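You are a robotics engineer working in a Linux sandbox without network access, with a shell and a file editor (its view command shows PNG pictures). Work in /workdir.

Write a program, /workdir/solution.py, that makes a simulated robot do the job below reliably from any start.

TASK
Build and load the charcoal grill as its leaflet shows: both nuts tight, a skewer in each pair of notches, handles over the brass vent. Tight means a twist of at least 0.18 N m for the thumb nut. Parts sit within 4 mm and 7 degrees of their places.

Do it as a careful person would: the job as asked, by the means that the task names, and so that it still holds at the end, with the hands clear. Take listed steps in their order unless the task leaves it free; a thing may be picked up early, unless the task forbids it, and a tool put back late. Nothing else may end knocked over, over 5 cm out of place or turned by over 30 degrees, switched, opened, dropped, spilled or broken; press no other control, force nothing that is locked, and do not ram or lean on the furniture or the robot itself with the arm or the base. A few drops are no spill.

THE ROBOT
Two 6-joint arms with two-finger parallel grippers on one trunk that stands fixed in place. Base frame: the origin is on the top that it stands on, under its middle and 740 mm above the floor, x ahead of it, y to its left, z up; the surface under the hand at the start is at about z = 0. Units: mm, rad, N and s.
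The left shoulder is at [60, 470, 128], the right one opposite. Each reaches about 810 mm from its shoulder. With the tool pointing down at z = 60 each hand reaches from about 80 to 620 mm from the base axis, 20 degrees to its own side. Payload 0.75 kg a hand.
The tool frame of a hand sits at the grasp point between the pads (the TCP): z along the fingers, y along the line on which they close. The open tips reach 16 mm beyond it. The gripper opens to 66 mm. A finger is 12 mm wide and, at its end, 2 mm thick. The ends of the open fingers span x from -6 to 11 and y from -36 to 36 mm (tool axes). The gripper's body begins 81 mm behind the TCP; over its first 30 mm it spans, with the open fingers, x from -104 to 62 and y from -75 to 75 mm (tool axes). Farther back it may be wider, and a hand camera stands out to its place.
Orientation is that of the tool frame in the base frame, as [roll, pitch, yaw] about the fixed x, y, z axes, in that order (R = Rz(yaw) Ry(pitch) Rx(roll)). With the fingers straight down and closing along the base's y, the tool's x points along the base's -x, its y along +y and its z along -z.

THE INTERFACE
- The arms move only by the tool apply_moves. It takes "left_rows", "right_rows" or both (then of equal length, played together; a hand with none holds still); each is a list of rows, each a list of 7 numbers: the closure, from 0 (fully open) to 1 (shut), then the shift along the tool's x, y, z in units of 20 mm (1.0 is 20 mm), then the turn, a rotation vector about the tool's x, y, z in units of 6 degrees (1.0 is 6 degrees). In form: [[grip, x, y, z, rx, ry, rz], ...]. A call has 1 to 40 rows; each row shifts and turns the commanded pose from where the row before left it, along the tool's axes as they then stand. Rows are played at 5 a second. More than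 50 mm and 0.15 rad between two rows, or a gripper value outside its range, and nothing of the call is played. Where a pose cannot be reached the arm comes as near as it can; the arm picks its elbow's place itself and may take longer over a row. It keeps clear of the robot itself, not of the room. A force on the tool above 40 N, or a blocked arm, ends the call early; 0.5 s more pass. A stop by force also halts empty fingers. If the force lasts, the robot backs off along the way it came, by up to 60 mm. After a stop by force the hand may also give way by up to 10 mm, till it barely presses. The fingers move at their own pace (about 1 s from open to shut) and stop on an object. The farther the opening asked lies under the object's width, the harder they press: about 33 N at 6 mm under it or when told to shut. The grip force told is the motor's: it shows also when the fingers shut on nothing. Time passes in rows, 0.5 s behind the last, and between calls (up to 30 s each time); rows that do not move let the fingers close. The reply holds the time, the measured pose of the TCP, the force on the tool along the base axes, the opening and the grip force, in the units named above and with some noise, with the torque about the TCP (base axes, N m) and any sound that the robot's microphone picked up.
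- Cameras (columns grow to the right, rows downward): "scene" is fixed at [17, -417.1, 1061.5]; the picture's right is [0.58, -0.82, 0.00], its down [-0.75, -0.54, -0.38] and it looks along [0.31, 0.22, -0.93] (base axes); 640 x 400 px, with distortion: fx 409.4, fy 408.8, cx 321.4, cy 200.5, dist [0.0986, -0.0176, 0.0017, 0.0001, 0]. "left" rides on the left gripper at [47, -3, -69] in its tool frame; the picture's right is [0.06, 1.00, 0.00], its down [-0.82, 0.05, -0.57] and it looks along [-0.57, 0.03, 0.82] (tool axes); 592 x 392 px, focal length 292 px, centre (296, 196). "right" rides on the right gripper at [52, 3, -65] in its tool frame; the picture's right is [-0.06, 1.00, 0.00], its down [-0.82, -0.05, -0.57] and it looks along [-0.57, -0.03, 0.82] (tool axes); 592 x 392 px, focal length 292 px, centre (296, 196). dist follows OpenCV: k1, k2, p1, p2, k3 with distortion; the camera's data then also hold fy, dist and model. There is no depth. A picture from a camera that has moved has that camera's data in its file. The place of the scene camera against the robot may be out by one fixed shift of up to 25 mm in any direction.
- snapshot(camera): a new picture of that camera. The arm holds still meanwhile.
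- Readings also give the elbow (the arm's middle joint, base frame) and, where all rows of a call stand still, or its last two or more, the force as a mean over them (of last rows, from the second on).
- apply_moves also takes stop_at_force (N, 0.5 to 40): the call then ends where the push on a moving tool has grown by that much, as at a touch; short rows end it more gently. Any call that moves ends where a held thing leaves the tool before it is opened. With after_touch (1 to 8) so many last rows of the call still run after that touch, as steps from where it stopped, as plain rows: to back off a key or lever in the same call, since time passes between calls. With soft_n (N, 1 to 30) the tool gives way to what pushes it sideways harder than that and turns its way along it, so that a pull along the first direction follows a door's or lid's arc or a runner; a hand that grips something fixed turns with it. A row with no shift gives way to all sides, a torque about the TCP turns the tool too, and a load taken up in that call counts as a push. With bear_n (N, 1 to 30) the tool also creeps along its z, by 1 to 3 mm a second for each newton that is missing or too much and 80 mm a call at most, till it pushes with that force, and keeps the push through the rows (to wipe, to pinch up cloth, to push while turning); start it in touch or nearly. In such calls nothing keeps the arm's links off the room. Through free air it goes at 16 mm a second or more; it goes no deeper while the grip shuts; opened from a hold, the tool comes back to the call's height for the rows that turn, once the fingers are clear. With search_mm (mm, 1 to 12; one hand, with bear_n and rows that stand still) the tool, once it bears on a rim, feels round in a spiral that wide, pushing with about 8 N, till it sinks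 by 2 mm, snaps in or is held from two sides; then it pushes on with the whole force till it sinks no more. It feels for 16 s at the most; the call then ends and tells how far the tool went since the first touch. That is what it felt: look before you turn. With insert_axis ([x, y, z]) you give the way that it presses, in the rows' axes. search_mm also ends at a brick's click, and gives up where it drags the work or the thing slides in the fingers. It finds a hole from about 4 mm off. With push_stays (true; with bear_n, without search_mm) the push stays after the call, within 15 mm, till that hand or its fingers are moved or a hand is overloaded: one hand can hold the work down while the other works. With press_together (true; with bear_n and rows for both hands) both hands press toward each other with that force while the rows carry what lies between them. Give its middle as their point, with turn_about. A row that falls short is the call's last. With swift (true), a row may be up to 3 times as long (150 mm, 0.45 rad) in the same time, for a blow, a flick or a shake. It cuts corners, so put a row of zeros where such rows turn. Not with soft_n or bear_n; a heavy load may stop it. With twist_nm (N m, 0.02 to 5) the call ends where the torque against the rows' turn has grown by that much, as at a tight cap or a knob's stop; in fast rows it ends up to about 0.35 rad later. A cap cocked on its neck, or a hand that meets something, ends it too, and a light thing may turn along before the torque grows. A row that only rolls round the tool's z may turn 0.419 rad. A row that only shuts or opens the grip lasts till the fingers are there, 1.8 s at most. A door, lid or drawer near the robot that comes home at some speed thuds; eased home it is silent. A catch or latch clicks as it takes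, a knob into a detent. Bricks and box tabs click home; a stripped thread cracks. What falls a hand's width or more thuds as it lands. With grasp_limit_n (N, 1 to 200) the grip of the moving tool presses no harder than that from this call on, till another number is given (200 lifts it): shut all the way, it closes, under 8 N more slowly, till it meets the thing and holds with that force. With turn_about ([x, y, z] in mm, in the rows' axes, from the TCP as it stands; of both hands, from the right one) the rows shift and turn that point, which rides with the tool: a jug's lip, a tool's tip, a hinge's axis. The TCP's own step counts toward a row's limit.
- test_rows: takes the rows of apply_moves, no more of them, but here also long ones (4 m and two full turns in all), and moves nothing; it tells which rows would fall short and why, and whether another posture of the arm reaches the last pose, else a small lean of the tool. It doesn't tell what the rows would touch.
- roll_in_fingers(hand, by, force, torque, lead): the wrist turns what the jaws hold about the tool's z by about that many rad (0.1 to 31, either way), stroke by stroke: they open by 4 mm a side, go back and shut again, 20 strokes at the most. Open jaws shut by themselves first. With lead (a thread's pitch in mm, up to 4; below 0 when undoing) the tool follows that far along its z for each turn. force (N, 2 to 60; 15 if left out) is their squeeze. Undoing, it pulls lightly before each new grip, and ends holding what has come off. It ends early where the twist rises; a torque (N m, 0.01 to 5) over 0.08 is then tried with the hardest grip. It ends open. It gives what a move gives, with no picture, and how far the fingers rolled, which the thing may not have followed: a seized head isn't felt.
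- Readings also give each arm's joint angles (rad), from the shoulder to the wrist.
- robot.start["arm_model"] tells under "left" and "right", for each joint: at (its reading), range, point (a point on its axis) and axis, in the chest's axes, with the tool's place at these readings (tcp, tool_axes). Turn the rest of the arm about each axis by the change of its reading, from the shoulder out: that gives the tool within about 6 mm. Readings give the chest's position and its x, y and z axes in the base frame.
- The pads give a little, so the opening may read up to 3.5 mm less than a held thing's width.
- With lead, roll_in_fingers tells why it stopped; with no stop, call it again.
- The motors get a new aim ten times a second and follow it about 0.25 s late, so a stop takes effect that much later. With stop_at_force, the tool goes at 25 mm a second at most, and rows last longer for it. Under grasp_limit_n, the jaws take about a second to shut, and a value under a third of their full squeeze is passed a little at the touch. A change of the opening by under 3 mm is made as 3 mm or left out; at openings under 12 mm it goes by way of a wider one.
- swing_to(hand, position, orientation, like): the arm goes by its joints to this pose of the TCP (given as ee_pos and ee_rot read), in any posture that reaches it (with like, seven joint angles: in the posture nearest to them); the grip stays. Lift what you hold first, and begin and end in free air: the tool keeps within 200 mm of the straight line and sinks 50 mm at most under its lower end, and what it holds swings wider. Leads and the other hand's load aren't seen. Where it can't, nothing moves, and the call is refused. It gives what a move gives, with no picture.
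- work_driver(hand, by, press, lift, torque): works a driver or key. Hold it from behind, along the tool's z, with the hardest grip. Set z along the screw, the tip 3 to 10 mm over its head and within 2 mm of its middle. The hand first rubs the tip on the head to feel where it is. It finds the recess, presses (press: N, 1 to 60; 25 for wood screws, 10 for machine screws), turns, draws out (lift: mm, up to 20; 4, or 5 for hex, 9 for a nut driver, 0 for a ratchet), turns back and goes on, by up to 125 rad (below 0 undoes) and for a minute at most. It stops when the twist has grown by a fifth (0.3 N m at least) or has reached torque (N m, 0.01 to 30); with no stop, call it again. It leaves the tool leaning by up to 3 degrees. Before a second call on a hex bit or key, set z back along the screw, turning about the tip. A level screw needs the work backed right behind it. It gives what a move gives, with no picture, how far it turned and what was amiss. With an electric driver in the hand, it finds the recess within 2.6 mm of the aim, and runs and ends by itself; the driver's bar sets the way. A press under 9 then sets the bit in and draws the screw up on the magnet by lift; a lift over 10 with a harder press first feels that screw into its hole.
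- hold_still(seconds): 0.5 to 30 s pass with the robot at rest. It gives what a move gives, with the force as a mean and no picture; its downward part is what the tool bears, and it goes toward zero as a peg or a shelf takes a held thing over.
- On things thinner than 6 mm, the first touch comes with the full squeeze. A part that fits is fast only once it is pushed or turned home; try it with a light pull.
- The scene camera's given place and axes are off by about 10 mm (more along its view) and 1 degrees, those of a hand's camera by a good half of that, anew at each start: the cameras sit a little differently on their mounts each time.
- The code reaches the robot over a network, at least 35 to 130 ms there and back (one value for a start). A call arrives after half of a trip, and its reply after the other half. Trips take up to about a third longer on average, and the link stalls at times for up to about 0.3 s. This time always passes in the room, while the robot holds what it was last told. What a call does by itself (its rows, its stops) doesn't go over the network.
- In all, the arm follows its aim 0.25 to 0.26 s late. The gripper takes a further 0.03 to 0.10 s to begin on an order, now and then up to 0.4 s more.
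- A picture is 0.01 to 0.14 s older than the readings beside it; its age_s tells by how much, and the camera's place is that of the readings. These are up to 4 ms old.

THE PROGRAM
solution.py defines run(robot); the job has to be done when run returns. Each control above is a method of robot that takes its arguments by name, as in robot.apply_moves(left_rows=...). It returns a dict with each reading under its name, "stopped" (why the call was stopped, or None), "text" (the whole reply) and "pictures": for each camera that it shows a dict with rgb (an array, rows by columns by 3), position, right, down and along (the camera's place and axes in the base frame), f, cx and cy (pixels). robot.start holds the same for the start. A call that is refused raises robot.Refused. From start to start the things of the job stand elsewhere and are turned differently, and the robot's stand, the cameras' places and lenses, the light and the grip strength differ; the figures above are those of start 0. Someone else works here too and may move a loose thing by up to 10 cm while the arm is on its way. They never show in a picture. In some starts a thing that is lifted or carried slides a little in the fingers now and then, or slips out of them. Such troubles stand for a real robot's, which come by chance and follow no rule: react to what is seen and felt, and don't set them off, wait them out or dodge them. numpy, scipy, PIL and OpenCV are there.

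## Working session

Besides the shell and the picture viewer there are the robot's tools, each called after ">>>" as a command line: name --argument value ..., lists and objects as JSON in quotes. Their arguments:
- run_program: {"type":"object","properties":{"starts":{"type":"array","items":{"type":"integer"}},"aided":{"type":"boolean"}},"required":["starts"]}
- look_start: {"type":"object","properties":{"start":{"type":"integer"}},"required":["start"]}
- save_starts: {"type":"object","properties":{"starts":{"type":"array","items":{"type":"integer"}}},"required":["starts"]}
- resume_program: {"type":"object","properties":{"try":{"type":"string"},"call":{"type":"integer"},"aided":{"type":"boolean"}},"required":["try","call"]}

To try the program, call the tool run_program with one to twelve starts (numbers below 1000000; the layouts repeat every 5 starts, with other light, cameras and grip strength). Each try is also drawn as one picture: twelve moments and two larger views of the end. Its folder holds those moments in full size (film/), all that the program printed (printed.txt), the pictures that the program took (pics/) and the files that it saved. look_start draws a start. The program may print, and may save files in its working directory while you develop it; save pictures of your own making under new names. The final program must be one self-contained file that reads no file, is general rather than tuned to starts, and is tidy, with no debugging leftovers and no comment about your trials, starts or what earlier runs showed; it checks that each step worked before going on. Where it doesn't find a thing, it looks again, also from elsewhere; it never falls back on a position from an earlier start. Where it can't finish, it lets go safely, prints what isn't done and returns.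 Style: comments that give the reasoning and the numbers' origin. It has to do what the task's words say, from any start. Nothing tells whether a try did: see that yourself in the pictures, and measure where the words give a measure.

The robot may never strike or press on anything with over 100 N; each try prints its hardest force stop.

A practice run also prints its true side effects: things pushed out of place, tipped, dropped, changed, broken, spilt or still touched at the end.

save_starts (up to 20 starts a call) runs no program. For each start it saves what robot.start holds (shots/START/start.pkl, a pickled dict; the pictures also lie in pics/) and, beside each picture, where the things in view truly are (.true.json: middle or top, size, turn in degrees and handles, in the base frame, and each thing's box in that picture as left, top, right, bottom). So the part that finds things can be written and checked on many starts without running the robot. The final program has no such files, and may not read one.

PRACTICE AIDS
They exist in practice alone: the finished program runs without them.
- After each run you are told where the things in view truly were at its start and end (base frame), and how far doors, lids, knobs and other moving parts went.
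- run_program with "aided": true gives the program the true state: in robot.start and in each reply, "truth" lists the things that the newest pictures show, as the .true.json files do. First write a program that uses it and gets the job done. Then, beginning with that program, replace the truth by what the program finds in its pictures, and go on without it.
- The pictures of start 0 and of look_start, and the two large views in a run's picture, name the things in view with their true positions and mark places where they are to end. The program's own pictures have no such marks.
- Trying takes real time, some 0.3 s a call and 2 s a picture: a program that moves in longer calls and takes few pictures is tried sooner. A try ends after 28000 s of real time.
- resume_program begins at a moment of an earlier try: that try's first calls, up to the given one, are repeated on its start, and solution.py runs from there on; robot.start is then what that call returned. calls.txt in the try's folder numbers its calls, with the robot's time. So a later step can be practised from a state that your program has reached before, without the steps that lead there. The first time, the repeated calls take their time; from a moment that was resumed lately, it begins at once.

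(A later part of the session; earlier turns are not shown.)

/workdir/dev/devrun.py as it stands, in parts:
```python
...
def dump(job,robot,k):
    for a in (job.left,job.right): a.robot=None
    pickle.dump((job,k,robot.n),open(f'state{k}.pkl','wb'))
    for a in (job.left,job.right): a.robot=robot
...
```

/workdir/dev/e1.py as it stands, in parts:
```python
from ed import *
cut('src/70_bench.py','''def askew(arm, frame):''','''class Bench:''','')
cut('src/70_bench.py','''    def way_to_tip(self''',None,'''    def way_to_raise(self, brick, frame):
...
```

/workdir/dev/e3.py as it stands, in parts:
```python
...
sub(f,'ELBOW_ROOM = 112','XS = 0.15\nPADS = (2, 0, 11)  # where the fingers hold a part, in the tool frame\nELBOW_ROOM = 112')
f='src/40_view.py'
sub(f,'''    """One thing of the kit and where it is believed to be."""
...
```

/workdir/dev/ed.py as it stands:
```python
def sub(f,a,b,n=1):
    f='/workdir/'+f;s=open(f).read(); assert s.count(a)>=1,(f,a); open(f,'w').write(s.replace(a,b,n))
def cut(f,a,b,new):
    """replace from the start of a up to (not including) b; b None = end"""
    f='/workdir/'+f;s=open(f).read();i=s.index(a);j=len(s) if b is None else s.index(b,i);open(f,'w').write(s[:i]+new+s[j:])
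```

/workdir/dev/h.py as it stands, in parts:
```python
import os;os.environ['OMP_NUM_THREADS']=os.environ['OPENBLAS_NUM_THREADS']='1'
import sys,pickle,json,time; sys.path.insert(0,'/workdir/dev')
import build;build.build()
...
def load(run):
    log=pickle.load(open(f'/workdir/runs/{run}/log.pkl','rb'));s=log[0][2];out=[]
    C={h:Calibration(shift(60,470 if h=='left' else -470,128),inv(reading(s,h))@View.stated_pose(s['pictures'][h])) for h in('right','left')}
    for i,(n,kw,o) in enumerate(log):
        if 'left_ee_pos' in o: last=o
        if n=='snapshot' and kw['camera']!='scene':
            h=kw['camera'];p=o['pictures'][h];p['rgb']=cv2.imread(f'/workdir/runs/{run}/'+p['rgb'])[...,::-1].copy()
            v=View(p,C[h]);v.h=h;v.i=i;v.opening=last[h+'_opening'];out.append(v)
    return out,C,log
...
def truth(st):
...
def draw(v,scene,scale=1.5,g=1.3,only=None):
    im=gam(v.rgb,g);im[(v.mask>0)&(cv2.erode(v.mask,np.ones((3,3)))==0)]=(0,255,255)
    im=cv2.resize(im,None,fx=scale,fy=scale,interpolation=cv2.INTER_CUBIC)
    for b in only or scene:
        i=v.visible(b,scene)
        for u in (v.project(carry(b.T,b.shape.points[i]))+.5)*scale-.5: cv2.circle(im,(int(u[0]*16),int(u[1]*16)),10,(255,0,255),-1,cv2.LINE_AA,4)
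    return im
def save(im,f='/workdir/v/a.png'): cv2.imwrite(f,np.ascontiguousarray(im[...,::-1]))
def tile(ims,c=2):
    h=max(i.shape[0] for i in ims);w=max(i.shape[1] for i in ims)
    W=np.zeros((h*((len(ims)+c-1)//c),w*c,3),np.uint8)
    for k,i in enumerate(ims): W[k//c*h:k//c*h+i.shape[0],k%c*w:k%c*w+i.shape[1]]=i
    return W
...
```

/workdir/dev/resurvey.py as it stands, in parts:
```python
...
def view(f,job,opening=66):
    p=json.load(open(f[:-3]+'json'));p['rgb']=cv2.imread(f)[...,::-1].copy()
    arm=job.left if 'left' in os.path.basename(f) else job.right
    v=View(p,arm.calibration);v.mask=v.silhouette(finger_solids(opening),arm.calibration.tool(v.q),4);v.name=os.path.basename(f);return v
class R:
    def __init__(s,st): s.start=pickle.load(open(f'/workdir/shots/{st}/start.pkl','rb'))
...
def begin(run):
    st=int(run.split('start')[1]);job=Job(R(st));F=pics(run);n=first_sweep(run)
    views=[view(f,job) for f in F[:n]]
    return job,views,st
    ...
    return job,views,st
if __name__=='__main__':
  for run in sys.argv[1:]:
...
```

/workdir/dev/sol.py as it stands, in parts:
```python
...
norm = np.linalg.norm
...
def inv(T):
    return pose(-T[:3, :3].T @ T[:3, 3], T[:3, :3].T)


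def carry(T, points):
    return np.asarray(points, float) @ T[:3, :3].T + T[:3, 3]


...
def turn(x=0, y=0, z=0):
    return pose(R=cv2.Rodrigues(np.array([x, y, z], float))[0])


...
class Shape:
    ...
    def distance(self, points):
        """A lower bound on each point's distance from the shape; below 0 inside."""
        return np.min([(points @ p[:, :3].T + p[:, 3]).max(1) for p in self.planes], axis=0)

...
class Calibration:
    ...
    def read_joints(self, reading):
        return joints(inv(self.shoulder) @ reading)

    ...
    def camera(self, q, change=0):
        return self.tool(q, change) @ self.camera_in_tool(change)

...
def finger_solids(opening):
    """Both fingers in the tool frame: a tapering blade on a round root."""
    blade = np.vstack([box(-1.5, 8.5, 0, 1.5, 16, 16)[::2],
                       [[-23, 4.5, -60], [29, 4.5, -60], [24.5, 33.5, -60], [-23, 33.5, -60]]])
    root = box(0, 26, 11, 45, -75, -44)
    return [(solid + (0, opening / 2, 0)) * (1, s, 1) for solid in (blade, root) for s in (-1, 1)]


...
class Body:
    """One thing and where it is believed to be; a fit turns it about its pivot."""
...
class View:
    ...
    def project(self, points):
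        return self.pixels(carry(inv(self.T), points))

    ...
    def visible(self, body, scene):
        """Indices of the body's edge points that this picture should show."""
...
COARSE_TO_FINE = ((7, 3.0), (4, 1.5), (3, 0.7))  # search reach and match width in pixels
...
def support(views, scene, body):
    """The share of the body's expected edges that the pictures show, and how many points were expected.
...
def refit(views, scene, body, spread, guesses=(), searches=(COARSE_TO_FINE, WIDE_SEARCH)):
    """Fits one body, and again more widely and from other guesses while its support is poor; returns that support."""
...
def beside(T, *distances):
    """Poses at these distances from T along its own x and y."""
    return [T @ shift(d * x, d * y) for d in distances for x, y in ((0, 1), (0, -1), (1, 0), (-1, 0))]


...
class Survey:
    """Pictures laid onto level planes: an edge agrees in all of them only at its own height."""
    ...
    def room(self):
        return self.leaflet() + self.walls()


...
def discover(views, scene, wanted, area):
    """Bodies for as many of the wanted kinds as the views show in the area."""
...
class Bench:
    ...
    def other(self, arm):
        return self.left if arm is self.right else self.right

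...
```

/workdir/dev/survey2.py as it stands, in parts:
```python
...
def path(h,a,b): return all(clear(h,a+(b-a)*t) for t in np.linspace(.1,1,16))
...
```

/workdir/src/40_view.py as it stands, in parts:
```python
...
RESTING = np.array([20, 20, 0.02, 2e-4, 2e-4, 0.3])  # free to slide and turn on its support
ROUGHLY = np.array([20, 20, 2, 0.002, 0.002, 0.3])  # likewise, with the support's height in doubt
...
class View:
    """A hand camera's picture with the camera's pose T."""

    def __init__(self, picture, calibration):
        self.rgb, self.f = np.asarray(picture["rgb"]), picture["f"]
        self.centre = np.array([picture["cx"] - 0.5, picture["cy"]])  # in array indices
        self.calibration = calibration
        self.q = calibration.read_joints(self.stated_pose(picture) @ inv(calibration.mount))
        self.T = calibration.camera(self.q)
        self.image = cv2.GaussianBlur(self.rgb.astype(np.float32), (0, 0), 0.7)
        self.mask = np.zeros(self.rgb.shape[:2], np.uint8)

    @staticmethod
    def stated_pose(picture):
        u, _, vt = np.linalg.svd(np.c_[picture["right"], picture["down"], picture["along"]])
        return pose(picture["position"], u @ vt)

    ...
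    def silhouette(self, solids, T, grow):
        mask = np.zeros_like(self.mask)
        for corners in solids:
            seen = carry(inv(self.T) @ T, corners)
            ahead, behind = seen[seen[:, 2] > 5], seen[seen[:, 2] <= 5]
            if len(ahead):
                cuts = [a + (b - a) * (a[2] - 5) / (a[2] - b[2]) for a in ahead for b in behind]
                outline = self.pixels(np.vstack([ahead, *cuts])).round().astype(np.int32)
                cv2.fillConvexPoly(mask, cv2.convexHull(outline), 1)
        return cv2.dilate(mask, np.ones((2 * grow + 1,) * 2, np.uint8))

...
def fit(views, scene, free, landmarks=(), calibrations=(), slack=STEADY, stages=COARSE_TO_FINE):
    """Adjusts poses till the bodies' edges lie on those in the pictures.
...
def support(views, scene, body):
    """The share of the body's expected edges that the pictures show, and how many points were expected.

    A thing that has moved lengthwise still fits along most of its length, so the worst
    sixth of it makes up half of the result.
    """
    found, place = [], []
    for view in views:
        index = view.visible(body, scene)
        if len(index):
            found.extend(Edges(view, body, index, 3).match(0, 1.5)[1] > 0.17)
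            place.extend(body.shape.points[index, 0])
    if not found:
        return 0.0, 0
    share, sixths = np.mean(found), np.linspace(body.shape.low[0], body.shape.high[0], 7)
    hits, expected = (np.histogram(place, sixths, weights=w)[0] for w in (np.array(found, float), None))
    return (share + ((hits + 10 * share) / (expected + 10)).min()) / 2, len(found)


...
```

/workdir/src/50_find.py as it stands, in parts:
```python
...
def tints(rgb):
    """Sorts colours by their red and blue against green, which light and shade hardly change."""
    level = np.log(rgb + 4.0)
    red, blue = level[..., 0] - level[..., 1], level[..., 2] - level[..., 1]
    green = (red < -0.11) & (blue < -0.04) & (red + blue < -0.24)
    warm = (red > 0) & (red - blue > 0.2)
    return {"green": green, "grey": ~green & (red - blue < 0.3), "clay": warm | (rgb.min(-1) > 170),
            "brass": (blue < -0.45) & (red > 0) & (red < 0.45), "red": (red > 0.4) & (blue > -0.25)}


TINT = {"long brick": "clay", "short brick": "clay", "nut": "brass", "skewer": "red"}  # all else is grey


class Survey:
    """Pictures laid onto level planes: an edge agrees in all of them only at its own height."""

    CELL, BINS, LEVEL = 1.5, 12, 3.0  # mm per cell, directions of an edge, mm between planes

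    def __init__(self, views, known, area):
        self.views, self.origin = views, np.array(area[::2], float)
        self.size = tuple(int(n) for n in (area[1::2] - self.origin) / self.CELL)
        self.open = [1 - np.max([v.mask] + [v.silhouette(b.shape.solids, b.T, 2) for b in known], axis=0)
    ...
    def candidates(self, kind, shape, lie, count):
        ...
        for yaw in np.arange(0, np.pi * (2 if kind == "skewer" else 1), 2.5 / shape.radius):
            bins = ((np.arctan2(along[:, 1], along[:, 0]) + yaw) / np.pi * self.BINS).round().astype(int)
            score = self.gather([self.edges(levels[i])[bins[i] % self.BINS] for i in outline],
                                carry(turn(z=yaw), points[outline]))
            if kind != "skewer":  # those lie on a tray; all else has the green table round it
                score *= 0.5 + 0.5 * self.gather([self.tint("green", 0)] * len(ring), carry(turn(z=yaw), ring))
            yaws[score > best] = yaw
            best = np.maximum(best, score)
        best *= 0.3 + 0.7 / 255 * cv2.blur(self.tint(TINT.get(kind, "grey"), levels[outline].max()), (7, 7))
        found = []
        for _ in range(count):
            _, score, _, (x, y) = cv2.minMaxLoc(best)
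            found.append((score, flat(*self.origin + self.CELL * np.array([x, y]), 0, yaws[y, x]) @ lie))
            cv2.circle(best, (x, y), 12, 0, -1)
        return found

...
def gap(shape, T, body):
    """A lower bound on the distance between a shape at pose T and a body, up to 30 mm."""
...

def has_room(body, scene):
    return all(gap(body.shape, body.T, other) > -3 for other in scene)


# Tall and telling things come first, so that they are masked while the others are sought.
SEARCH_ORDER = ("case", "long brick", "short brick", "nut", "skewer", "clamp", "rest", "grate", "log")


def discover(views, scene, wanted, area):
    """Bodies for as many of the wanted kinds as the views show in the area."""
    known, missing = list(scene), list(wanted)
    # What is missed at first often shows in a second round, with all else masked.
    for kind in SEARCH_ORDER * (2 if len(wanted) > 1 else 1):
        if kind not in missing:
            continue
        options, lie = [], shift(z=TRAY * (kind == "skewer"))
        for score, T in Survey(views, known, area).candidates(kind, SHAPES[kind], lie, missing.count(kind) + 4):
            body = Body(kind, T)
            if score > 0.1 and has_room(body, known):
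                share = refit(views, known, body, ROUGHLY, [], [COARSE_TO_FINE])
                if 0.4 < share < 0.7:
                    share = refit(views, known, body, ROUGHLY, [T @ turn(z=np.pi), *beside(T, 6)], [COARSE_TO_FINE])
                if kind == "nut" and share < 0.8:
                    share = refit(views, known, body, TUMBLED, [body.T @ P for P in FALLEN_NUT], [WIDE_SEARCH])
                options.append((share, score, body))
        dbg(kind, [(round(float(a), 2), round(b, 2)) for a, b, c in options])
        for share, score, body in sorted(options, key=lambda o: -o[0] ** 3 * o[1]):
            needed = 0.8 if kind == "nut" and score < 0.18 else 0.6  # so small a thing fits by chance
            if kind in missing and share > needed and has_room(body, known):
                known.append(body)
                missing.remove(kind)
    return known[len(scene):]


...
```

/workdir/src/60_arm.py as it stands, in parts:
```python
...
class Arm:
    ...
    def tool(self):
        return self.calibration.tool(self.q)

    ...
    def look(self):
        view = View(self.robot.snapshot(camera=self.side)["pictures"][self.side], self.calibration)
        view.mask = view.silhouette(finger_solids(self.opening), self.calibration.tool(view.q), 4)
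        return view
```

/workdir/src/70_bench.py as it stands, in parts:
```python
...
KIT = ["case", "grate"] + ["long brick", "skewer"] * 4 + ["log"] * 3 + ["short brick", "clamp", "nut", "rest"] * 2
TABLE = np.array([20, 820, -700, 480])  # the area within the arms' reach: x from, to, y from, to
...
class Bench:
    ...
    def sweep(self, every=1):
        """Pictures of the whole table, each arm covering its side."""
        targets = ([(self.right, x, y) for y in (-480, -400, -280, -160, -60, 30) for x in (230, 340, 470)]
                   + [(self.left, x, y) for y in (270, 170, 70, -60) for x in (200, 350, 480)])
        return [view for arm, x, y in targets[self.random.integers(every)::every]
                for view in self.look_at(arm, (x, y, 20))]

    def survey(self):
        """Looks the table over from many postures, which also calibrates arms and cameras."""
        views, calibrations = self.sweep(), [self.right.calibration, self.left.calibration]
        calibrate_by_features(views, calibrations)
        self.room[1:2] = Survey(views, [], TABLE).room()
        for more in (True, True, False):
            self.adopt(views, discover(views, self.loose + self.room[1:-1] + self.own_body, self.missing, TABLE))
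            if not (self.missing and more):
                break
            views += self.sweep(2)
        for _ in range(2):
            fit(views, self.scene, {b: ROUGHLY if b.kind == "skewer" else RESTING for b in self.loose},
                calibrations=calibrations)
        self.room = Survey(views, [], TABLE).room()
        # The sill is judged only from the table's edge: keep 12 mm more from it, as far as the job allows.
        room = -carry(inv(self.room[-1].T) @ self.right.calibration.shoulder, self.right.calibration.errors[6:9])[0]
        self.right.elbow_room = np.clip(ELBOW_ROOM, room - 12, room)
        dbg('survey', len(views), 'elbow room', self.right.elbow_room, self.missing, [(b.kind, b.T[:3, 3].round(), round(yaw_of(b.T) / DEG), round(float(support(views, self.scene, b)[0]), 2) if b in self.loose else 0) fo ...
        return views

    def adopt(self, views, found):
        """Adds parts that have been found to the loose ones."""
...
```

View /workdir/v/a.png

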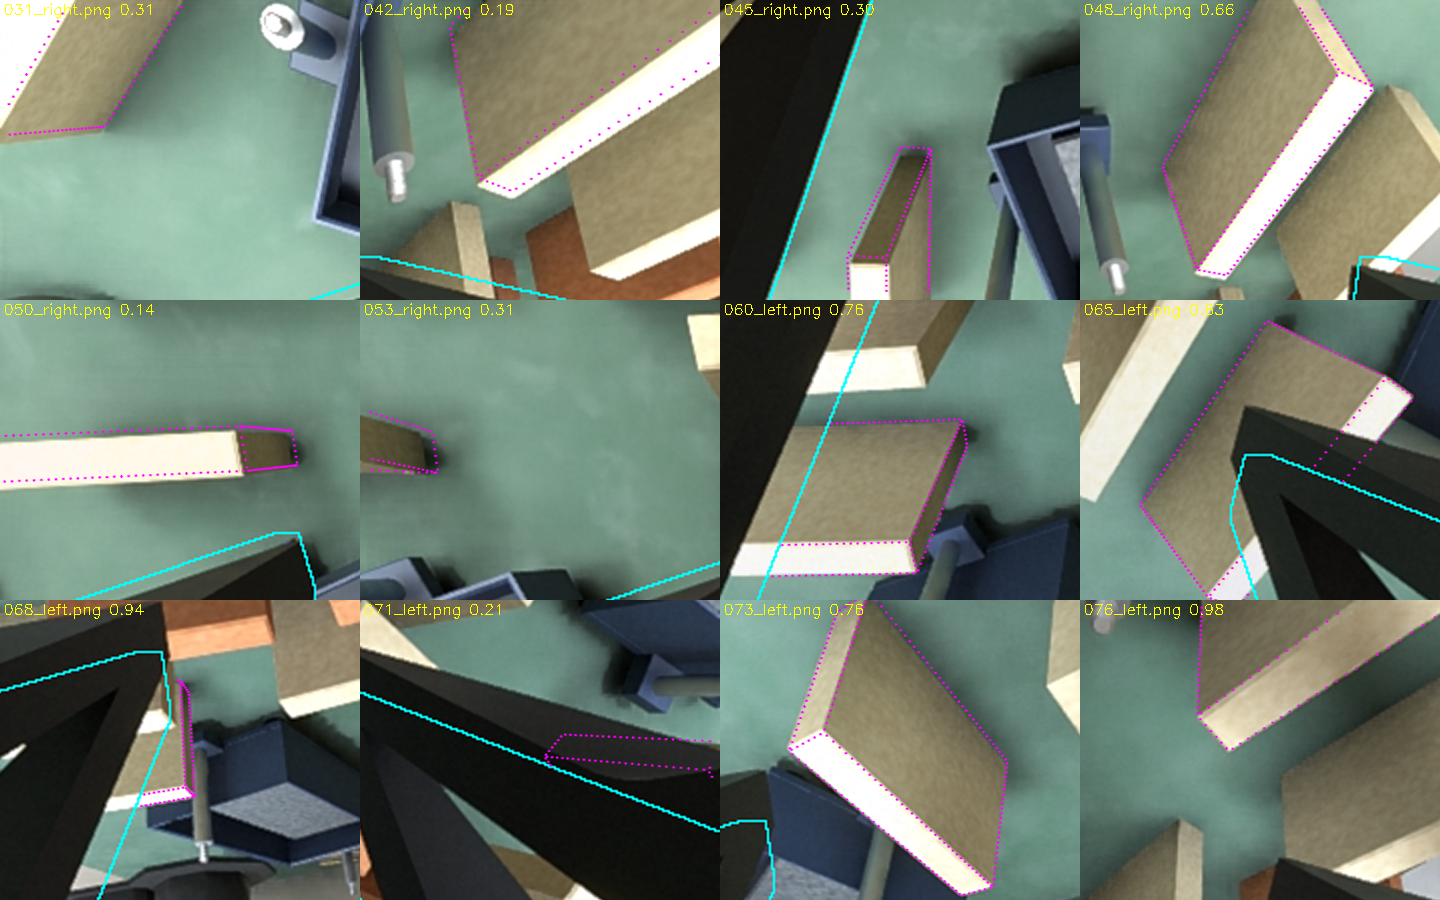

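```bash
cd /workdir && cat > /tmp/e.py <<'E'
import sys; sys.path.insert(0,'/workdir/dev')
from ed import *
f='src/40_view.py'
sub(f,'''    def __init__(self, picture, calibration):
        self.rgb, self.f''','''    def __init__(self, picture, calibration, opening):
        self.rgb, self.f''')
sub(f,'''        self.calibration = calibration
        self.q = calibration.read_joints(self.stated_pose(picture) @ inv(calibration.mount))
        self.T = calibration.camera(self.q)
        self.image = cv2.GaussianBlur(self.rgb.astype(np.float32), (0, 0), 0.7)
        self.mask = np.zeros(self.rgb.shape[:2], np.uint8)
''','''        self.calibration, self.opening = calibration, opening
        self.q = calibration.read_joints(self.stated_pose(picture) @ inv(calibration.mount))
        self.image = cv2.GaussianBlur(self.rgb.astype(np.float32), (0, 0), 0.7)
        self.refresh()

    def refresh(self):
        """Places the camera, and masks the fingers, by the calibration as it now stands."""
        self.T = self.calibration.camera(self.q)
        self.mask = self.silhouette(finger_solids(self.opening), self.calibration.tool(self.q), 4)
''')
sub(f,"mask = np.zeros_like(self.mask)","mask = np.zeros(self.rgb.shape[:2], np.uint8)")
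sub(f,'''    for view in views:
        view.T = view.calibration.camera(view.q)
''','')
f='src/60_arm.py'
sub(f,'''        view = View(self.robot.snapshot(camera=self.side)["pictures"][self.side], self.calibration)
        view.mask = view.silhouette(finger_solids(self.opening), self.calibration.tool(view.q), 4)
        return view
''','''        return View(self.robot.snapshot(camera=self.side)["pictures"][self.side], self.calibration, self.opening)
''')
f='src/70_bench.py'
cut(f,'''        self.room[1:2] = Survey(views, [], TABLE).room()
        for more''','''        # The sill is judged''','''        cramped = self.room
        for tried in range(4):
            if tried > 1:
                views += self.sweep(2)
            else:
                self.loose = []  # the first round's finds only serve to finish the calibration
            for view in views:
                view.refresh()
            self.room = cramped[:1] + Survey(views, [], TABLE).room() + cramped[-1:]
            self.adopt(views, discover(views, self.loose + self.room[1:-1] + self.own_body, self.missing, TABLE))
            for _ in range(2):
                fit(views, self.scene, {b: ROUGHLY if b.kind == "skewer" else RESTING for b in self.loose},
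                    calibrations=calibrations)
            if tried and not self.missing:
                break
        self.room = Survey(views, [], TABLE).room()
''')
sub('dev/resurvey.py',"v=View(p,arm.calibration);v.mask=v.silhouette(finger_solids(opening),arm.calibration.tool(v.q),4);","v=View(p,arm.calibration,opening);")
sub('dev/h.py',"v=View(p,C[h]);","v=View(p,C[h],last[h+'_opening']);")
E
python /tmp/e.py; tail -5 src/40_view.py
cat > dev/rs4.py <<'E'
from resurvey import *
for run in sys.argv[1:]:
    job,views,st=begin(run);print('==',run,len(views));t=time.process_time()
    job.sweep=lambda every=1:(views if every==1 else print('MORE',job.missing) or [])
    L=[];sol.dbg=lambda *a:L.append(a)
    job.survey()
    k=[i for i,a in enumerate(L) if a[0]=='case'][-1]
    for a in L[k:-1]: print(a[0],sorted(a[1],reverse=True)[:KIT.count(a[0])+2] if a[0] in KIT else a[1:])
    print('missing',job.missing,'cpu',round(time.process_time()-t),'min support',min((x[3],x[0]) for x in L[-1][-1] if x[3]))
    pickle.dump(([a.calibration.errors for a in(job.right,job.left)],[(b.kind,b.T) for b in job.loose],[(b.kind,b.T) for b in job.room]),open(f'/workdir/runs/{run}/cal1.pkl','wb'))
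E
cd dev; (python rs4.py 080_start10{3,0,1,2,4} > /tmp/a1.txt &  python rs4.py 080_start10{5,6,7,8,9} > /tmp/a2.txt; wait); cat /tmp/a1.txt /tmp/a2.txt | sed 's/np.float64//g; s/, /,/g; s/0\././g' | cut -c1-140
```

```text
            J = np.array([(misses((x + 0.01 * d) * spread) - miss) / 0.01 for d in np.eye(len(x))]).T
        weights = 1 / (width + miss ** 2 / width) ** 2
        x -= np.linalg.solve(J.T * weights @ J + np.eye(len(x)), J.T @ (weights * miss) + x)
    for calibration, change in zip(calibrations, (x * spread).reshape(len(calibrations), -1)):
        calibration.errors = calibration.errors + change
== 080_start103 30
case [(.86,.56),(.39,.4),(.33,.37)]
long brick [(.89,.65),(.89,.44),(.83,.65),(.77,.55),(.72,.52),(.27,.47)]
short brick [(.86,.53),(.63,.41),(.44,.49),(.43,.45)]
nut [(.91,.81),(.87,.78)]
skewer [(.86,.49),(.86,.41),(.86,.33),(.84,.46),(.5,.32),(.47,.28)]
clamp [(.89,.46),(.83,.58),(.3,.3),(.29,.29)]
rest [(.88,.63),(.86,.69),(.47,.52),(.37,.47)]
grate [(.88,.44),(.53,.29),(.47,.27)]
log [(.87,.49),(.86,.53),(.85,.51),(.57,.38),(.53,.41)]
missing [] cpu 71 min support (.63,'short brick')
== 080_start100 30
case [(.78,.58),(.37,.4),(.34,.38)]
long brick [(.81,.6),(.8,.6),(.73,.59),(.72,.54),(.34,.45),(.32,.43)]
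short brick [(.83,.54),(.64,.43),(.28,.37),(.22,.34)]
nut [(.9,.61),(.89,.74)]
skewer [(.85,.42),(.84,.42),(.81,.46),(.8,.41),(.49,.26),(.48,.29)]
clamp [(.88,.64),(.85,.51),(.34,.32),(.32,.31)]
rest [(.88,.67),(.85,.72),(.63,.57),(.54,.57)]
grate [(.74,.42),(.52,.32),(.43,.39)]
log [(.89,.69),(.87,.52),(.77,.56),(.36,.42),(.29,.42)]
missing [] cpu 68 min support (.67,'short brick')
== 080_start101 30
case [(.91,.61),(.43,.41),(.38,.43)]
long brick [(.86,.51),(.83,.59),(.83,.55),(.8,.58),(.37,.48),(.35,.44)]
short brick [(.88,.59),(.81,.56),(.34,.34),(.27,.42)]
nut [(.94,.68),(.93,.64)]
skewer [(.94,.55),(.92,.39),(.91,.55),(.89,.58),(.56,.34),(.48,.3)]
clamp [(.93,.55),(.93,.47),(.41,.25),(.36,.24)]
rest [(.94,.63),(.92,.71),(.59,.52),(.42,.53)]
grate [(.93,.4),(.51,.33),(.5,.33)]
log [(.96,.61),(.92,.45),(.88,.56),(.51,.36),(.4,.4)]
missing [] cpu 71 min support (.81,'short brick')
== 080_start102 30
case [(.84,.59),(.4,.42),(.36,.34)]
long brick [(.83,.59),(.8,.62),(.78,.59),(.76,.55),(.32,.46),(.32,.43)]
short brick [(.8,.47),(.76,.45),(.21,.37),(.21,.3)]
nut [(.92,.56),(.91,.72)]
skewer [(.91,.44),(.89,.48),(.88,.46),(.84,.43),(.56,.33),(.54,.31)]
clamp [(.89,.48),(.89,.36),(.32,.32),(.29,.31)]
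rest [(.9,.66),(.87,.68),(.61,.49),(.43,.53)]
grate [(.92,.44),(.53,.33),(.52,.33)]
log [(.89,.58),(.87,.47),(.86,.56),(.51,.41),(.35,.39)]
missing [] cpu 64 min support (.84,'short brick')
== 080_start104 30
MORE ['short brick']
MORE ['short brick']
case [(.86,.61),(.4,.43),(.36,.43)]
long brick [(.86,.65),(.84,.62),(.81,.58),(.71,.54),(.38,.42),(.3,.47)]
short brick [(.85,.51),(.35,.34),(.3,.35),(.25,.3)]
nut [(.94,.6),(.91,.58),(.2,.12),(.18,.12)]
skewer [(.89,.46),(.89,.46),(.88,.43),(.86,.31),(.55,.31),(.48,.27)]
clamp [(.91,.52),(.82,.49),(.38,.32),(.34,.33)]
rest [(.89,.62),(.88,.71),(.6,.51),(.6,.46)]
grate [(.91,.4),(.66,.36),(.55,.3)]
log [(.94,.5),(.93,.61),(.91,.6),(.52,.41),(.36,.42)]
short brick [(.35,.34),(.18,.25),(.14,.23),(.12,.22)]
short brick [(.35,.34),(.19,.25),(.13,.22),(.11,.23)]
short brick [(.35,.34),(.18,.25),(.13,.22),(.11,.23)]
missing ['short brick'] cpu 88 min support (.81,'clamp')
== 080_start105 30
case [(.8,.58),(.38,.4),(.36,.38)]
long brick [(.79,.62),(.77,.6),(.73,.56),(.68,.52),(.35,.44),(.34,.42)]
short brick [(.84,.31),(.66,.4),(.25,.24),(.14,.33)]
nut [(.93,.58),(.92,.73)]
skewer [(.88,.43),(.88,.41),(.84,.38),(.84,.36),(.49,.32),(.48,.26)]
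clamp [(.88,.51),(.87,.65),(.37,.32),(.35,.32)]
rest [(.89,.7),(.88,.63),(.59,.57),(.47,.6)]
grate [(.68,.29),(.66,.33),(.42,.33)]
log [(.92,.66),(.91,.51),(.84,.6),(.4,.45),(.34,.4)]
missing [] cpu 66 min support (.66,'grate')
== 080_start106 30
MORE ['clamp']
MORE ['clamp']
case [(.85,.63),(.38,.43),(.34,.44)]
long brick [(.85,.63),(.83,.62),(.81,.64),(.81,.55),(.34,.49),(.31,.47)]
short brick [(.84,.6),(.77,.55),(.29,.38),(.26,.43)]
nut [(.88,.74),(.84,.7)]
skewer [(.9,.53),(.89,.39),(.88,.54),(.87,.54),(.52,.34),(.45,.31)]
clamp [(.92,.55),(.36,.26),(.36,.24),(.35,.23)]
rest [(.9,.74),(.9,.66),(.65,.53),(.64,.56)]
grate [(.87,.42),(.63,.28),(.5,.34)]
log [(.91,.53),(.75,.43),(.71,.4),(.37,.35),(.32,.36)]
clamp [(.24,.14),(.18,.17)]
clamp [(.42,.15),(.17,.16)]
clamp [(.43,.15),(.41,.14),(.17,.16)]
missing ['clamp'] cpu 80 min support (.72,'log')
== 080_start107 30
case [(.84,.59),(.43,.42),(.35,.38)]
long brick [(.84,.6),(.8,.61),(.79,.57),(.76,.54),(.37,.43),(.29,.46)]
short brick [(.82,.5),(.76,.45),(.2,.39),(.2,.31)]
nut [(.94,.69),(.92,.8)]
skewer [(.91,.46),(.88,.5),(.87,.44),(.85,.54),(.54,.34),(.52,.34)]
clamp [(.85,.49),(.84,.37),(.3,.34),(.27,.31)]
rest [(.91,.67),(.88,.7),(.51,.52),(.38,.53)]
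grate [(.91,.44),(.55,.29),(.52,.33)]
log [(.9,.6),(.86,.52),(.85,.48),(.49,.44),(.35,.34)]
missing [] cpu 63 min support (.78,'short brick')
== 080_start108 30
case [(.84,.54),(.37,.38),(.32,.33)]
long brick [(.88,.65),(.88,.44),(.84,.63),(.78,.54),(.76,.53),(.28,.44)]
short brick [(.72,.54),(.47,.45),(.46,.46),(.27,.35)]
nut [(.92,.74),(.89,.77)]
skewer [(.85,.43),(.84,.4),(.84,.38),(.82,.48),(.48,.32),(.45,.29)]
clamp [(.75,.61),(.7,.46),(.33,.3),(.28,.31)]
rest [(.86,.61),(.86,.59),(.54,.42),(.38,.47)]
grate [(.86,.53),(.69,.3),(.54,.35)]
log [(.89,.49),(.87,.53),(.85,.45),(.58,.38),(.54,.36)]
short brick [(.85,.29),(.49,.36),(.47,.4),(.27,.28)]
missing [] cpu 74 min support (.76,'short brick')
== 080_start109 30
MORE ['short brick']
MORE ['short brick']
case [(.75,.58),(.37,.41),(.32,.4)]
long brick [(.83,.64),(.83,.59),(.8,.58),(.8,.43),(.7,.52),(.33,.42)]
short brick [(.64,.5),(.48,.44),(.48,.44),(.25,.34)]
nut [(.88,.74),(.86,.73)]
skewer [(.82,.41),(.81,.46),(.8,.46),(.77,.32),(.47,.3),(.35,.29)]
clamp [(.81,.52),(.78,.5),(.32,.31),(.29,.33)]
rest [(.83,.63),(.81,.7),(.55,.45),(.53,.5)]
grate [(.81,.49),(.5,.35),(.47,.39)]
log [(.85,.58),(.8,.55),(.76,.42),(.37,.38),(.34,.39)]
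short brick [(.51,.27),(.5,.33),(.34,.33),(.27,.33)]
short brick [(.5,.33),(.34,.33),(.26,.33),(.24,.29)]
short brick [(.5,.33),(.34,.33),(.27,.33),(.24,.29)]
missing ['short brick'] cpu 83 min support (.63,'short brick')
```

```bash
cd /workdir && cat > dev/rs5.py <<'E'
from resurvey import *
sol.dbg=lambda *a:None
def final(run):
    job,views,st=begin(run);E,B,room=pickle.load(open(f'/workdir/runs/{run}/cal1.pkl','rb'))
    for a,e in zip((job.right,job.left),E): a.calibration.errors=e
    for v in views: v.refresh()
    job.loose=[Body(*b) for b in B];job.room=[Body(*b) for b in room];return job,views,st
def tiles(views,sc,b,n=8):
    ims=[]
    for v in views:
        s,k=support([v],sc,b)
        if k>20:
            im=draw(v,sc+[b],1.5,1.3,[b]);c=(v.project(carry(b.T,b.shape.points[v.visible(b,sc)])).mean(0)*1.5).astype(int)
            x=np.clip(c[0]-125,0,im.shape[1]-250);y=np.clip(c[1]-110,0,im.shape[0]-220);im=np.ascontiguousarray(im[y:y+220,x:x+250])
            cv2.putText(im,v.name[:5]+' %.2f %d'%(s,k),(3,14),0,.5,(255,255,0));ims.append((k,im))
    ims=[i for k,i in sorted(ims,key=lambda a:-a[0])][:n]
    return ims+[np.zeros((9,9,3),np.uint8)]*(n-len(ims))
if __name__=='__main__':
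    ims=[]
    for run,kind,p in(('080_start109','short brick',(483,150)),('080_start109','short brick',(306,122)),('080_start103','short brick',(393,193)),('080_start105','grate',(491,-469))):
        job,views,st=final(run)
        b=min((b for b in job.loose if b.kind==kind),key=lambda b:norm(b.T[:2,3]-p))
        if norm(b.T[:2,3]-p)>30:
            b=min((b for b in truth(st) if b.kind==kind),key=lambda b:norm(b.T[:2,3]-p));print('missed');refit(views,job.scene,b,ROUGHLY,beside(b.T,6,12))
            print([(o.kind,o.T[:2,3]) for o in job.loose if 'brick' in o.kind])
        sc=[o for o in job.scene if o is not b];print(run,b.T[:3,3],support(views,sc,b))
        ims+=tiles(views,sc,b,6)
    save(tile(ims,6))
E
cd dev; python rs5.py
```

```text
080_start109 [484.64 149.1   -0.05] (np.float64(0.6341584925994932), 1378)
missed
[('long brick', array([287.95,  47.31])), ('long brick', array([171.67, 137.86])), ('long brick', array([423.55,  55.84])), ('long brick', array([423.56,  55.85])), ('short brick', array([484.64, 149.1 ]))]
080_start109 [307.24 121.88  -0.34] (np.float64(0.7931695706843902), 1172)
080_start103 [398.57 187.89  -0.01] (np.float64(0.8884920045263868), 983)
080_start105 [ 487.42 -463.48    0.  ] (np.float64(0.6548784902420585), 4784)
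```

View /workdir/v/a.png

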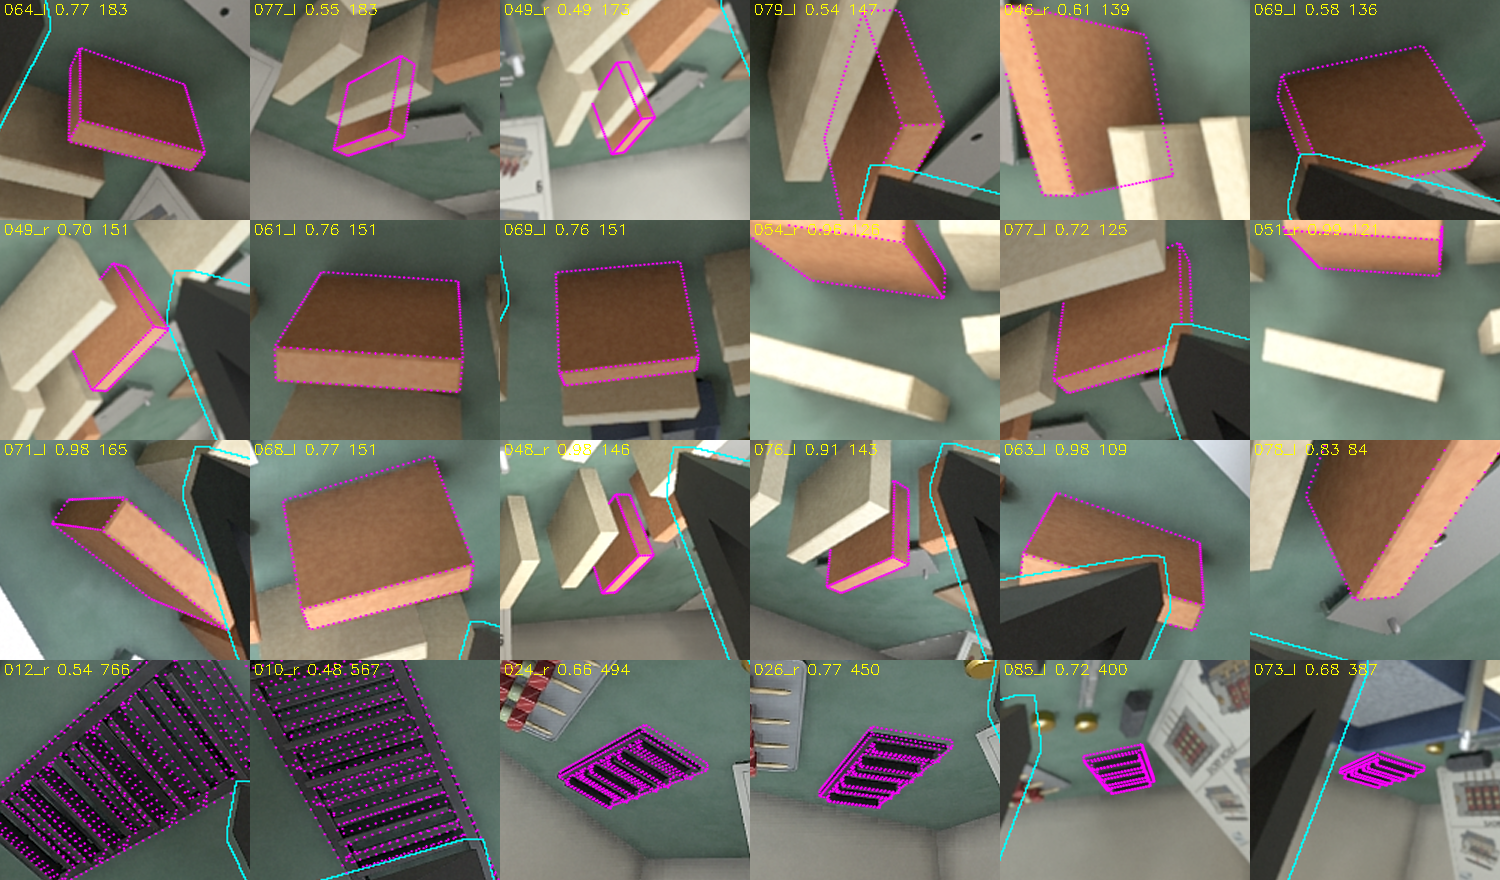

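```bash
cd /workdir && cat src/10_geo.py
```

```text
"""Builds and loads the charcoal grill, step by step as its leaflet shows.

The arms' readings are off by millimetres and degrees, far more than the parts' play. So the
program first looks the table over with both hand cameras and fits models of the parts to the
edges in those pictures, which finds the kit and calibrates arms and cameras in one go.

The right hand builds; the left one brings what lies out of its reach. Each part is measured
again before it is taken, in the fingers, and once it is in its place. What has been moved or
has slipped from the fingers is looked for, set upright if need be, and taken again.
"""

import collections
import contextlib
import functools
import itertools
import re

import cv2
import numpy as np
from scipy import ndimage
from scipy.spatial import ConvexHull
from scipy.spatial.transform import Rotation

DEG = np.pi / 180
norm = np.linalg.norm


# ---------------------------------------------------------------- geometry
# A pose is a 4 x 4 matrix in mm. A step is a shift and a rotation vector.

def pose(p=(0, 0, 0), R=np.eye(3)):
    T = np.eye(4)
    T[:3, 3], T[:3, :3] = p, R
    return T


def inv(T):
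    return pose(-T[:3, :3].T @ T[:3, 3], T[:3, :3].T)


def carry(T, points):
    return np.asarray(points, float) @ T[:3, :3].T + T[:3, 3]


def shift(x=0, y=0, z=0):
    return pose((x, y, z))


def turn(x=0, y=0, z=0):
    return pose(R=cv2.Rodrigues(np.array([x, y, z], float))[0])


def flat(x, y, z=0, yaw=0):
    return shift(x, y, z) @ turn(z=yaw)


def step(d):
    return shift(*d[:3]) @ turn(*d[3:])


def between(A, B):
    """The step, in A's axes, that leads from pose A to pose B."""
    T = inv(A) @ B
    return np.r_[T[:3, 3], Rotation.from_matrix(T[:3, :3]).as_rotvec()]


def yaw_of(T):
    return np.arctan2(T[1, 0], T[0, 0])


def unit(v):
    return v / (norm(v, axis=-1, keepdims=True) + 1e-12)


def box(x0, x1, y0, y1, z0, z1):
    return np.array(list(itertools.product((x0, x1), (y0, y1), (z0, z1))), float)


def loft(*layers):
    """Corners of a solid through level rectangles (x0, x1, y0, y1, z)."""
    return np.vstack([box(*layer, layer[4])[::2] for layer in layers])


def lathe(x, y, *rings, sides=16):
    """Corners of an upright round solid through rings (radius, z)."""
    angles = np.arange(sides) * 2 * np.pi / sides
    return np.array([[x + r * np.cos(a), y + r * np.sin(a), z] for r, z in rings for a in angles])


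class Shape:
    """A union of convex solids, with points sampled along its true edges."""

    def __init__(self, solids, spacing=3.0, crease=37 * DEG):
        self.solids = solids
        self.planes, self.spheres, samples = [], [], []
        for k, corners in enumerate(solids):
            hull = ConvexHull(corners)
            faces = hull.equations
            self.planes.append(np.unique(faces.round(5), axis=0))
            self.spheres.append(self.sphere(corners))
            for a, neighbours in enumerate(hull.neighbors):
                for j, b in enumerate(neighbours):
                    if b < a or faces[a, :3] @ faces[b, :3] > 0.9999:
                        continue
                    p, q = corners[np.delete(hull.simplices[a], j)]
                    n = max(1, round(norm(q - p) / spacing))
                    samples += [[*(p + (q - p) * t), *unit(q - p), *faces[a, :3], *faces[b, :3], k]
                                for t in (np.arange(n) + 0.5) / n]
        samples = np.array(samples)
        points, _, left, right, owner = np.split(samples, [3, 6, 9, 12], axis=1)
        # An edge is false where another solid covers it or continues one of its faces.
        for k, planes in enumerate(self.planes):
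            for probe in (points + 0.3 * left - 0.1 * right, points + 0.3 * right - 0.1 * left):
                covered = (probe @ planes[:, :3].T + planes[:, 3] < 0.02).all(1)
                owner[covered & (owner[:, 0] != k)] = -1
        self.points, self.along, self.left, self.right, _ = np.split(
            samples[owner[:, 0] >= 0], [3, 6, 9, 12], axis=1)
        # Facets of a round surface show only where they form its outline.
        self.smooth = (self.left * self.right).sum(1) > np.cos(crease)
        self.corners = np.vstack(solids)
        self.low, self.high = self.corners.min(0), self.corners.max(0)
        self.centre, self.radius = self.sphere(self.corners)

    @staticmethod
    def sphere(corners):
        centre = (corners.min(0) + corners.max(0)) / 2
        return centre, norm(corners - centre, axis=1).max()

    def hides(self, eye, points, margin):
        """Which of the points (own frame) lie behind the shape, grown by margin."""
        length = norm(points - eye, axis=1)
        rays = (points - eye) / length[:, None]

        def near(centre, radius):
            t = rays @ (centre - eye)
            return (norm(centre - eye) ** 2 - t * t < (radius + margin) ** 2) & (t - radius < length)

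        hidden = np.zeros(len(points), bool)
        if near(self.centre, self.radius).any():
            for planes, sphere in zip(self.planes, self.spheres):
                i = np.nonzero(near(*sphere) & ~hidden)[0]
                if len(i):
                    slope = rays[i] @ planes[:, :3].T + 1e-12
                    t = -(planes[:, :3] @ eye + planes[:, 3] - margin) / slope
                    enter = np.where(slope < 0, t, 0).max(1)
                    leave = np.where(slope > 0, t, 1e9).min(1)
                    hidden[i] = (enter < leave - 0.1) & (enter < length[i] - 0.6 - 3 * max(margin, 0))
        return hidden

    def distance(self, points):
        """A lower bound on each point's distance from the shape; below 0 inside."""
        return np.min([(points @ p[:, :3].T + p[:, 3]).max(1) for p in self.planes], axis=0)

    def near(self, points, margin):
        """Indices of the points in the shape's bounding box, grown by margin."""
        return np.nonzero(((points > self.low - margin) & (points < self.high + margin)).all(1))[0]
```

```bash
cd /workdir && cat > /tmp/e.py <<'E'
import sys; sys.path.insert(0,'/workdir/dev')
from ed import *
f='src/50_find.py'
cut(f,'def has_room','# Tall and telling','''def has_room(body, scene):
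    """Whether it overlaps nothing. Its inside is tried too, as the edges of like things in one place only touch."""
    inside = carry(body.T, np.vstack([(solid + solid.mean(0)) / 2 for solid in body.shape.solids]))
    return all(gap(body.shape, body.T, other) > -3
               and np.mean(other.shape.distance(carry(inv(other.T), inside)) < 0) < 0.3 for other in scene)


''')
cut(f,'    return {"green": green','class Survey','''    return {"green": green, "grey": ~green & (red - blue < 0.3),
            "cream": (warm | (rgb.min(-1) > 170)) & (red < 0.25), "clay": warm & (red > 0.25),
            "brass": (blue < -0.45) & (red > 0) & (red < 0.45), "red": (red > 0.4) & (blue > -0.25)}


TINT = {"long brick": "cream", "short brick": "clay", "nut": "brass", "skewer": "red"}  # all else is grey


''')
sub(f,'''        best *= 0.3 + 0.7 / 255 * cv2.blur(self.tint(TINT.get(kind, "grey"), levels[outline].max()), (7, 7))
''','''        # The tint is taken no higher than a brick's middle, since the glare on its top may hide its colour.
        tint = cv2.blur(self.tint(TINT.get(kind, "grey"), min(levels[outline].max(), 39)), (7, 7)) / 255
        best *= tint if "brick" in kind else 0.3 + 0.7 * tint
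''')
sub(f,'''                if 0.4 < share < 0.7:
                    share = refit(views, known, body, ROUGHLY, [T @ turn(z=np.pi), *beside(T, 6)], [COARSE_TO_FINE])
''','''                if 0.4 < share < 0.8:  # it may lie the other way round, or a grate's bar (11 mm) farther on
                    guesses = [T @ turn(z=np.pi), *beside(body.T, 6, 11)]
                    share = refit(views, known, body, ROUGHLY, guesses, [COARSE_TO_FINE])
''')
E
python /tmp/e.py
cat >> dev/rs4.py <<'E'
    TR=truth(st);D=[]
    for t in TR:
        c=[b for b in job.loose if b.kind==t.kind];b=min(c,key=lambda b:norm((b.T-t.T)[:2,3]))
        if norm((b.T-t.T)[:2,3])<30: D.append((t.kind,t.T[:2,3],b.T[:2,3]))
    A=np.array([d[1] for d in D]);B=np.array([d[2] for d in D]);M=cv2.estimateAffinePartial2D(B,A,ransacReprojThreshold=4)[0];r=norm(B@M[:,:2].T+M[:,2]-A,axis=1)
    print('matched',len(D),'of',len(TR),'worst',D[r.argmax()][0],r.max().round(1))
E
cd dev; (python rs4.py 080_start10{3,0,1,2,4} > /tmp/a1.txt &  python rs4.py 080_start10{5,6,7,8,9} > /tmp/a2.txt; wait); cat /tmp/a1.txt /tmp/a2.txt | grep -v '^nut\|^skewer\|^case\|^rest\|^clamp\|^log' | sed 's/np.float64//g; s/, /,/g; s/0\././g' | cut -c1-140
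```

```text
== 080_start103 30
long brick [(.89,.64),(.89,.44),(.83,.65),(.79,.47),(.72,.52),(.27,.47)]
short brick [(.86,.53),(.86,.39),(.49,.26),(.41,.34)]
grate [(.88,.45),(.67,.28),(.52,.29)]
missing [] cpu 79 min support (.78,'long brick')
matched 16 of 16 worst skewer 2.1
== 080_start100 30
long brick [(.81,.6),(.8,.6),(.73,.58),(.72,.56),(.34,.45),(.33,.43)]
short brick [(.81,.53),(.64,.43),(.28,.37),(.21,.35)]
grate [(.85,.42),(.52,.32),(.43,.38)]
missing [] cpu 96 min support (.67,'short brick')
matched 16 of 16 worst rest .6
== 080_start101 30
long brick [(.85,.51),(.83,.59),(.83,.55),(.8,.58),(.35,.44),(.33,.41)]
short brick [(.89,.59),(.81,.56),(.33,.34),(.26,.42)]
grate [(.93,.4),(.68,.33),(.5,.33)]
missing [] cpu 85 min support (.8,'short brick')
matched 16 of 16 worst skewer 1.6
== 080_start102 30
long brick [(.83,.59),(.81,.62),(.78,.58),(.39,.43),(.32,.46),(.32,.43)]
short brick [(.7,.44),(.67,.38),(.28,.25),(.21,.3)]
grate [(.92,.44),(.51,.34),(.46,.3)]
long brick [(.9,.33),(.33,.25),(.28,.28),(.21,.23),(.2,.26)]
missing [] cpu 87 min support (.83,'short brick')
matched 17 of 17 worst skewer 1.2
== 080_start104 30
long brick [(.85,.65),(.85,.62),(.81,.57),(.71,.54),(.3,.47),(.28,.42)]
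short brick [(.86,.51),(.85,.47),(.31,.35),(.26,.35)]
grate [(.92,.4),(.73,.35),(.56,.35)]
missing [] cpu 88 min support (.85,'long brick')
matched 17 of 17 worst skewer 1.4
== 080_start105 30
long brick [(.8,.61),(.77,.6),(.72,.56),(.68,.52),(.35,.44),(.34,.42)]
short brick [(.83,.41),(.66,.4),(.27,.24),(.24,.24)]
grate [(.87,.33),(.77,.29),(.42,.33)]
missing [] cpu 81 min support (.72,'short brick')
matched 16 of 16 worst rest .6
== 080_start106 30
MORE ['clamp']
MORE ['clamp']
long brick [(.85,.63),(.83,.62),(.81,.65),(.81,.55),(.3,.47),(.28,.48)]
short brick [(.84,.59),(.77,.55),(.29,.37),(.25,.37)]
grate [(.87,.45),(.61,.37),(.5,.35)]
missing ['clamp'] cpu 99 min support (.72,'log')
matched 15 of 16 worst skewer 1.7
== 080_start107 30
long brick [(.85,.59),(.8,.61),(.79,.56),(.76,.46),(.36,.42),(.29,.46)]
short brick [(.8,.5),(.76,.46),(.2,.38),(.19,.32)]
grate [(.91,.47),(.78,.32),(.44,.3)]
missing [] cpu 81 min support (.78,'short brick')
matched 17 of 17 worst skewer 1.2
== 080_start108 30
long brick [(.89,.43),(.88,.63),(.79,.53),(.78,.53),(.3,.37),(.27,.45)]
short brick [(.84,.54),(.84,.31),(.47,.23),(.37,.35)]
grate [(.86,.53),(.86,.3),(.6,.37)]
long brick [(.85,.35),(.27,.31),(.25,.24),(.21,.36),(.17,.27)]
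missing [] cpu 91 min support (.79,'long brick')
matched 16 of 16 worst skewer 2.1
== 080_start109 30
long brick [(.83,.66),(.83,.62),(.8,.58),(.8,.43),(.7,.52),(.3,.42)]
short brick [(.81,.51),(.8,.55),(.27,.35),(.23,.36)]
grate [(.82,.49),(.49,.35),(.47,.38)]
missing [] cpu 88 min support (.75,'log')
matched 17 of 17 worst skewer 1.5
```

```bash
cd /workdir/dev && python - <<'E'
from rs5 import *
ims=[]
for run,kind in(('080_start100','short brick'),('080_start100','long brick'),('080_start106','log')):
    job,views,st=final(run)
    b=min((b for b in job.loose if b.kind==kind),key=lambda b:support(views,job.scene,b))
    sc=[o for o in job.scene if o is not b];print(run,b.T[:3,3],support(views,sc,b))
    ims+=tiles(views,sc,b,6)
print([b.T[:2,3] for b in job.loose if b.kind=='clamp'])
save(tile(ims,6))
E
```

```text
080_start100 [217.19 143.44  -0.01] (np.float64(0.7040063731914784), 763)
080_start100 [280.87  87.76  -0.02] (np.float64(0.8455988455988456), 1491)
080_start106 [496.94   2.55   0.01] (np.float64(0.7092532850735699), 895)
[array([174.5 , 286.84])]
```

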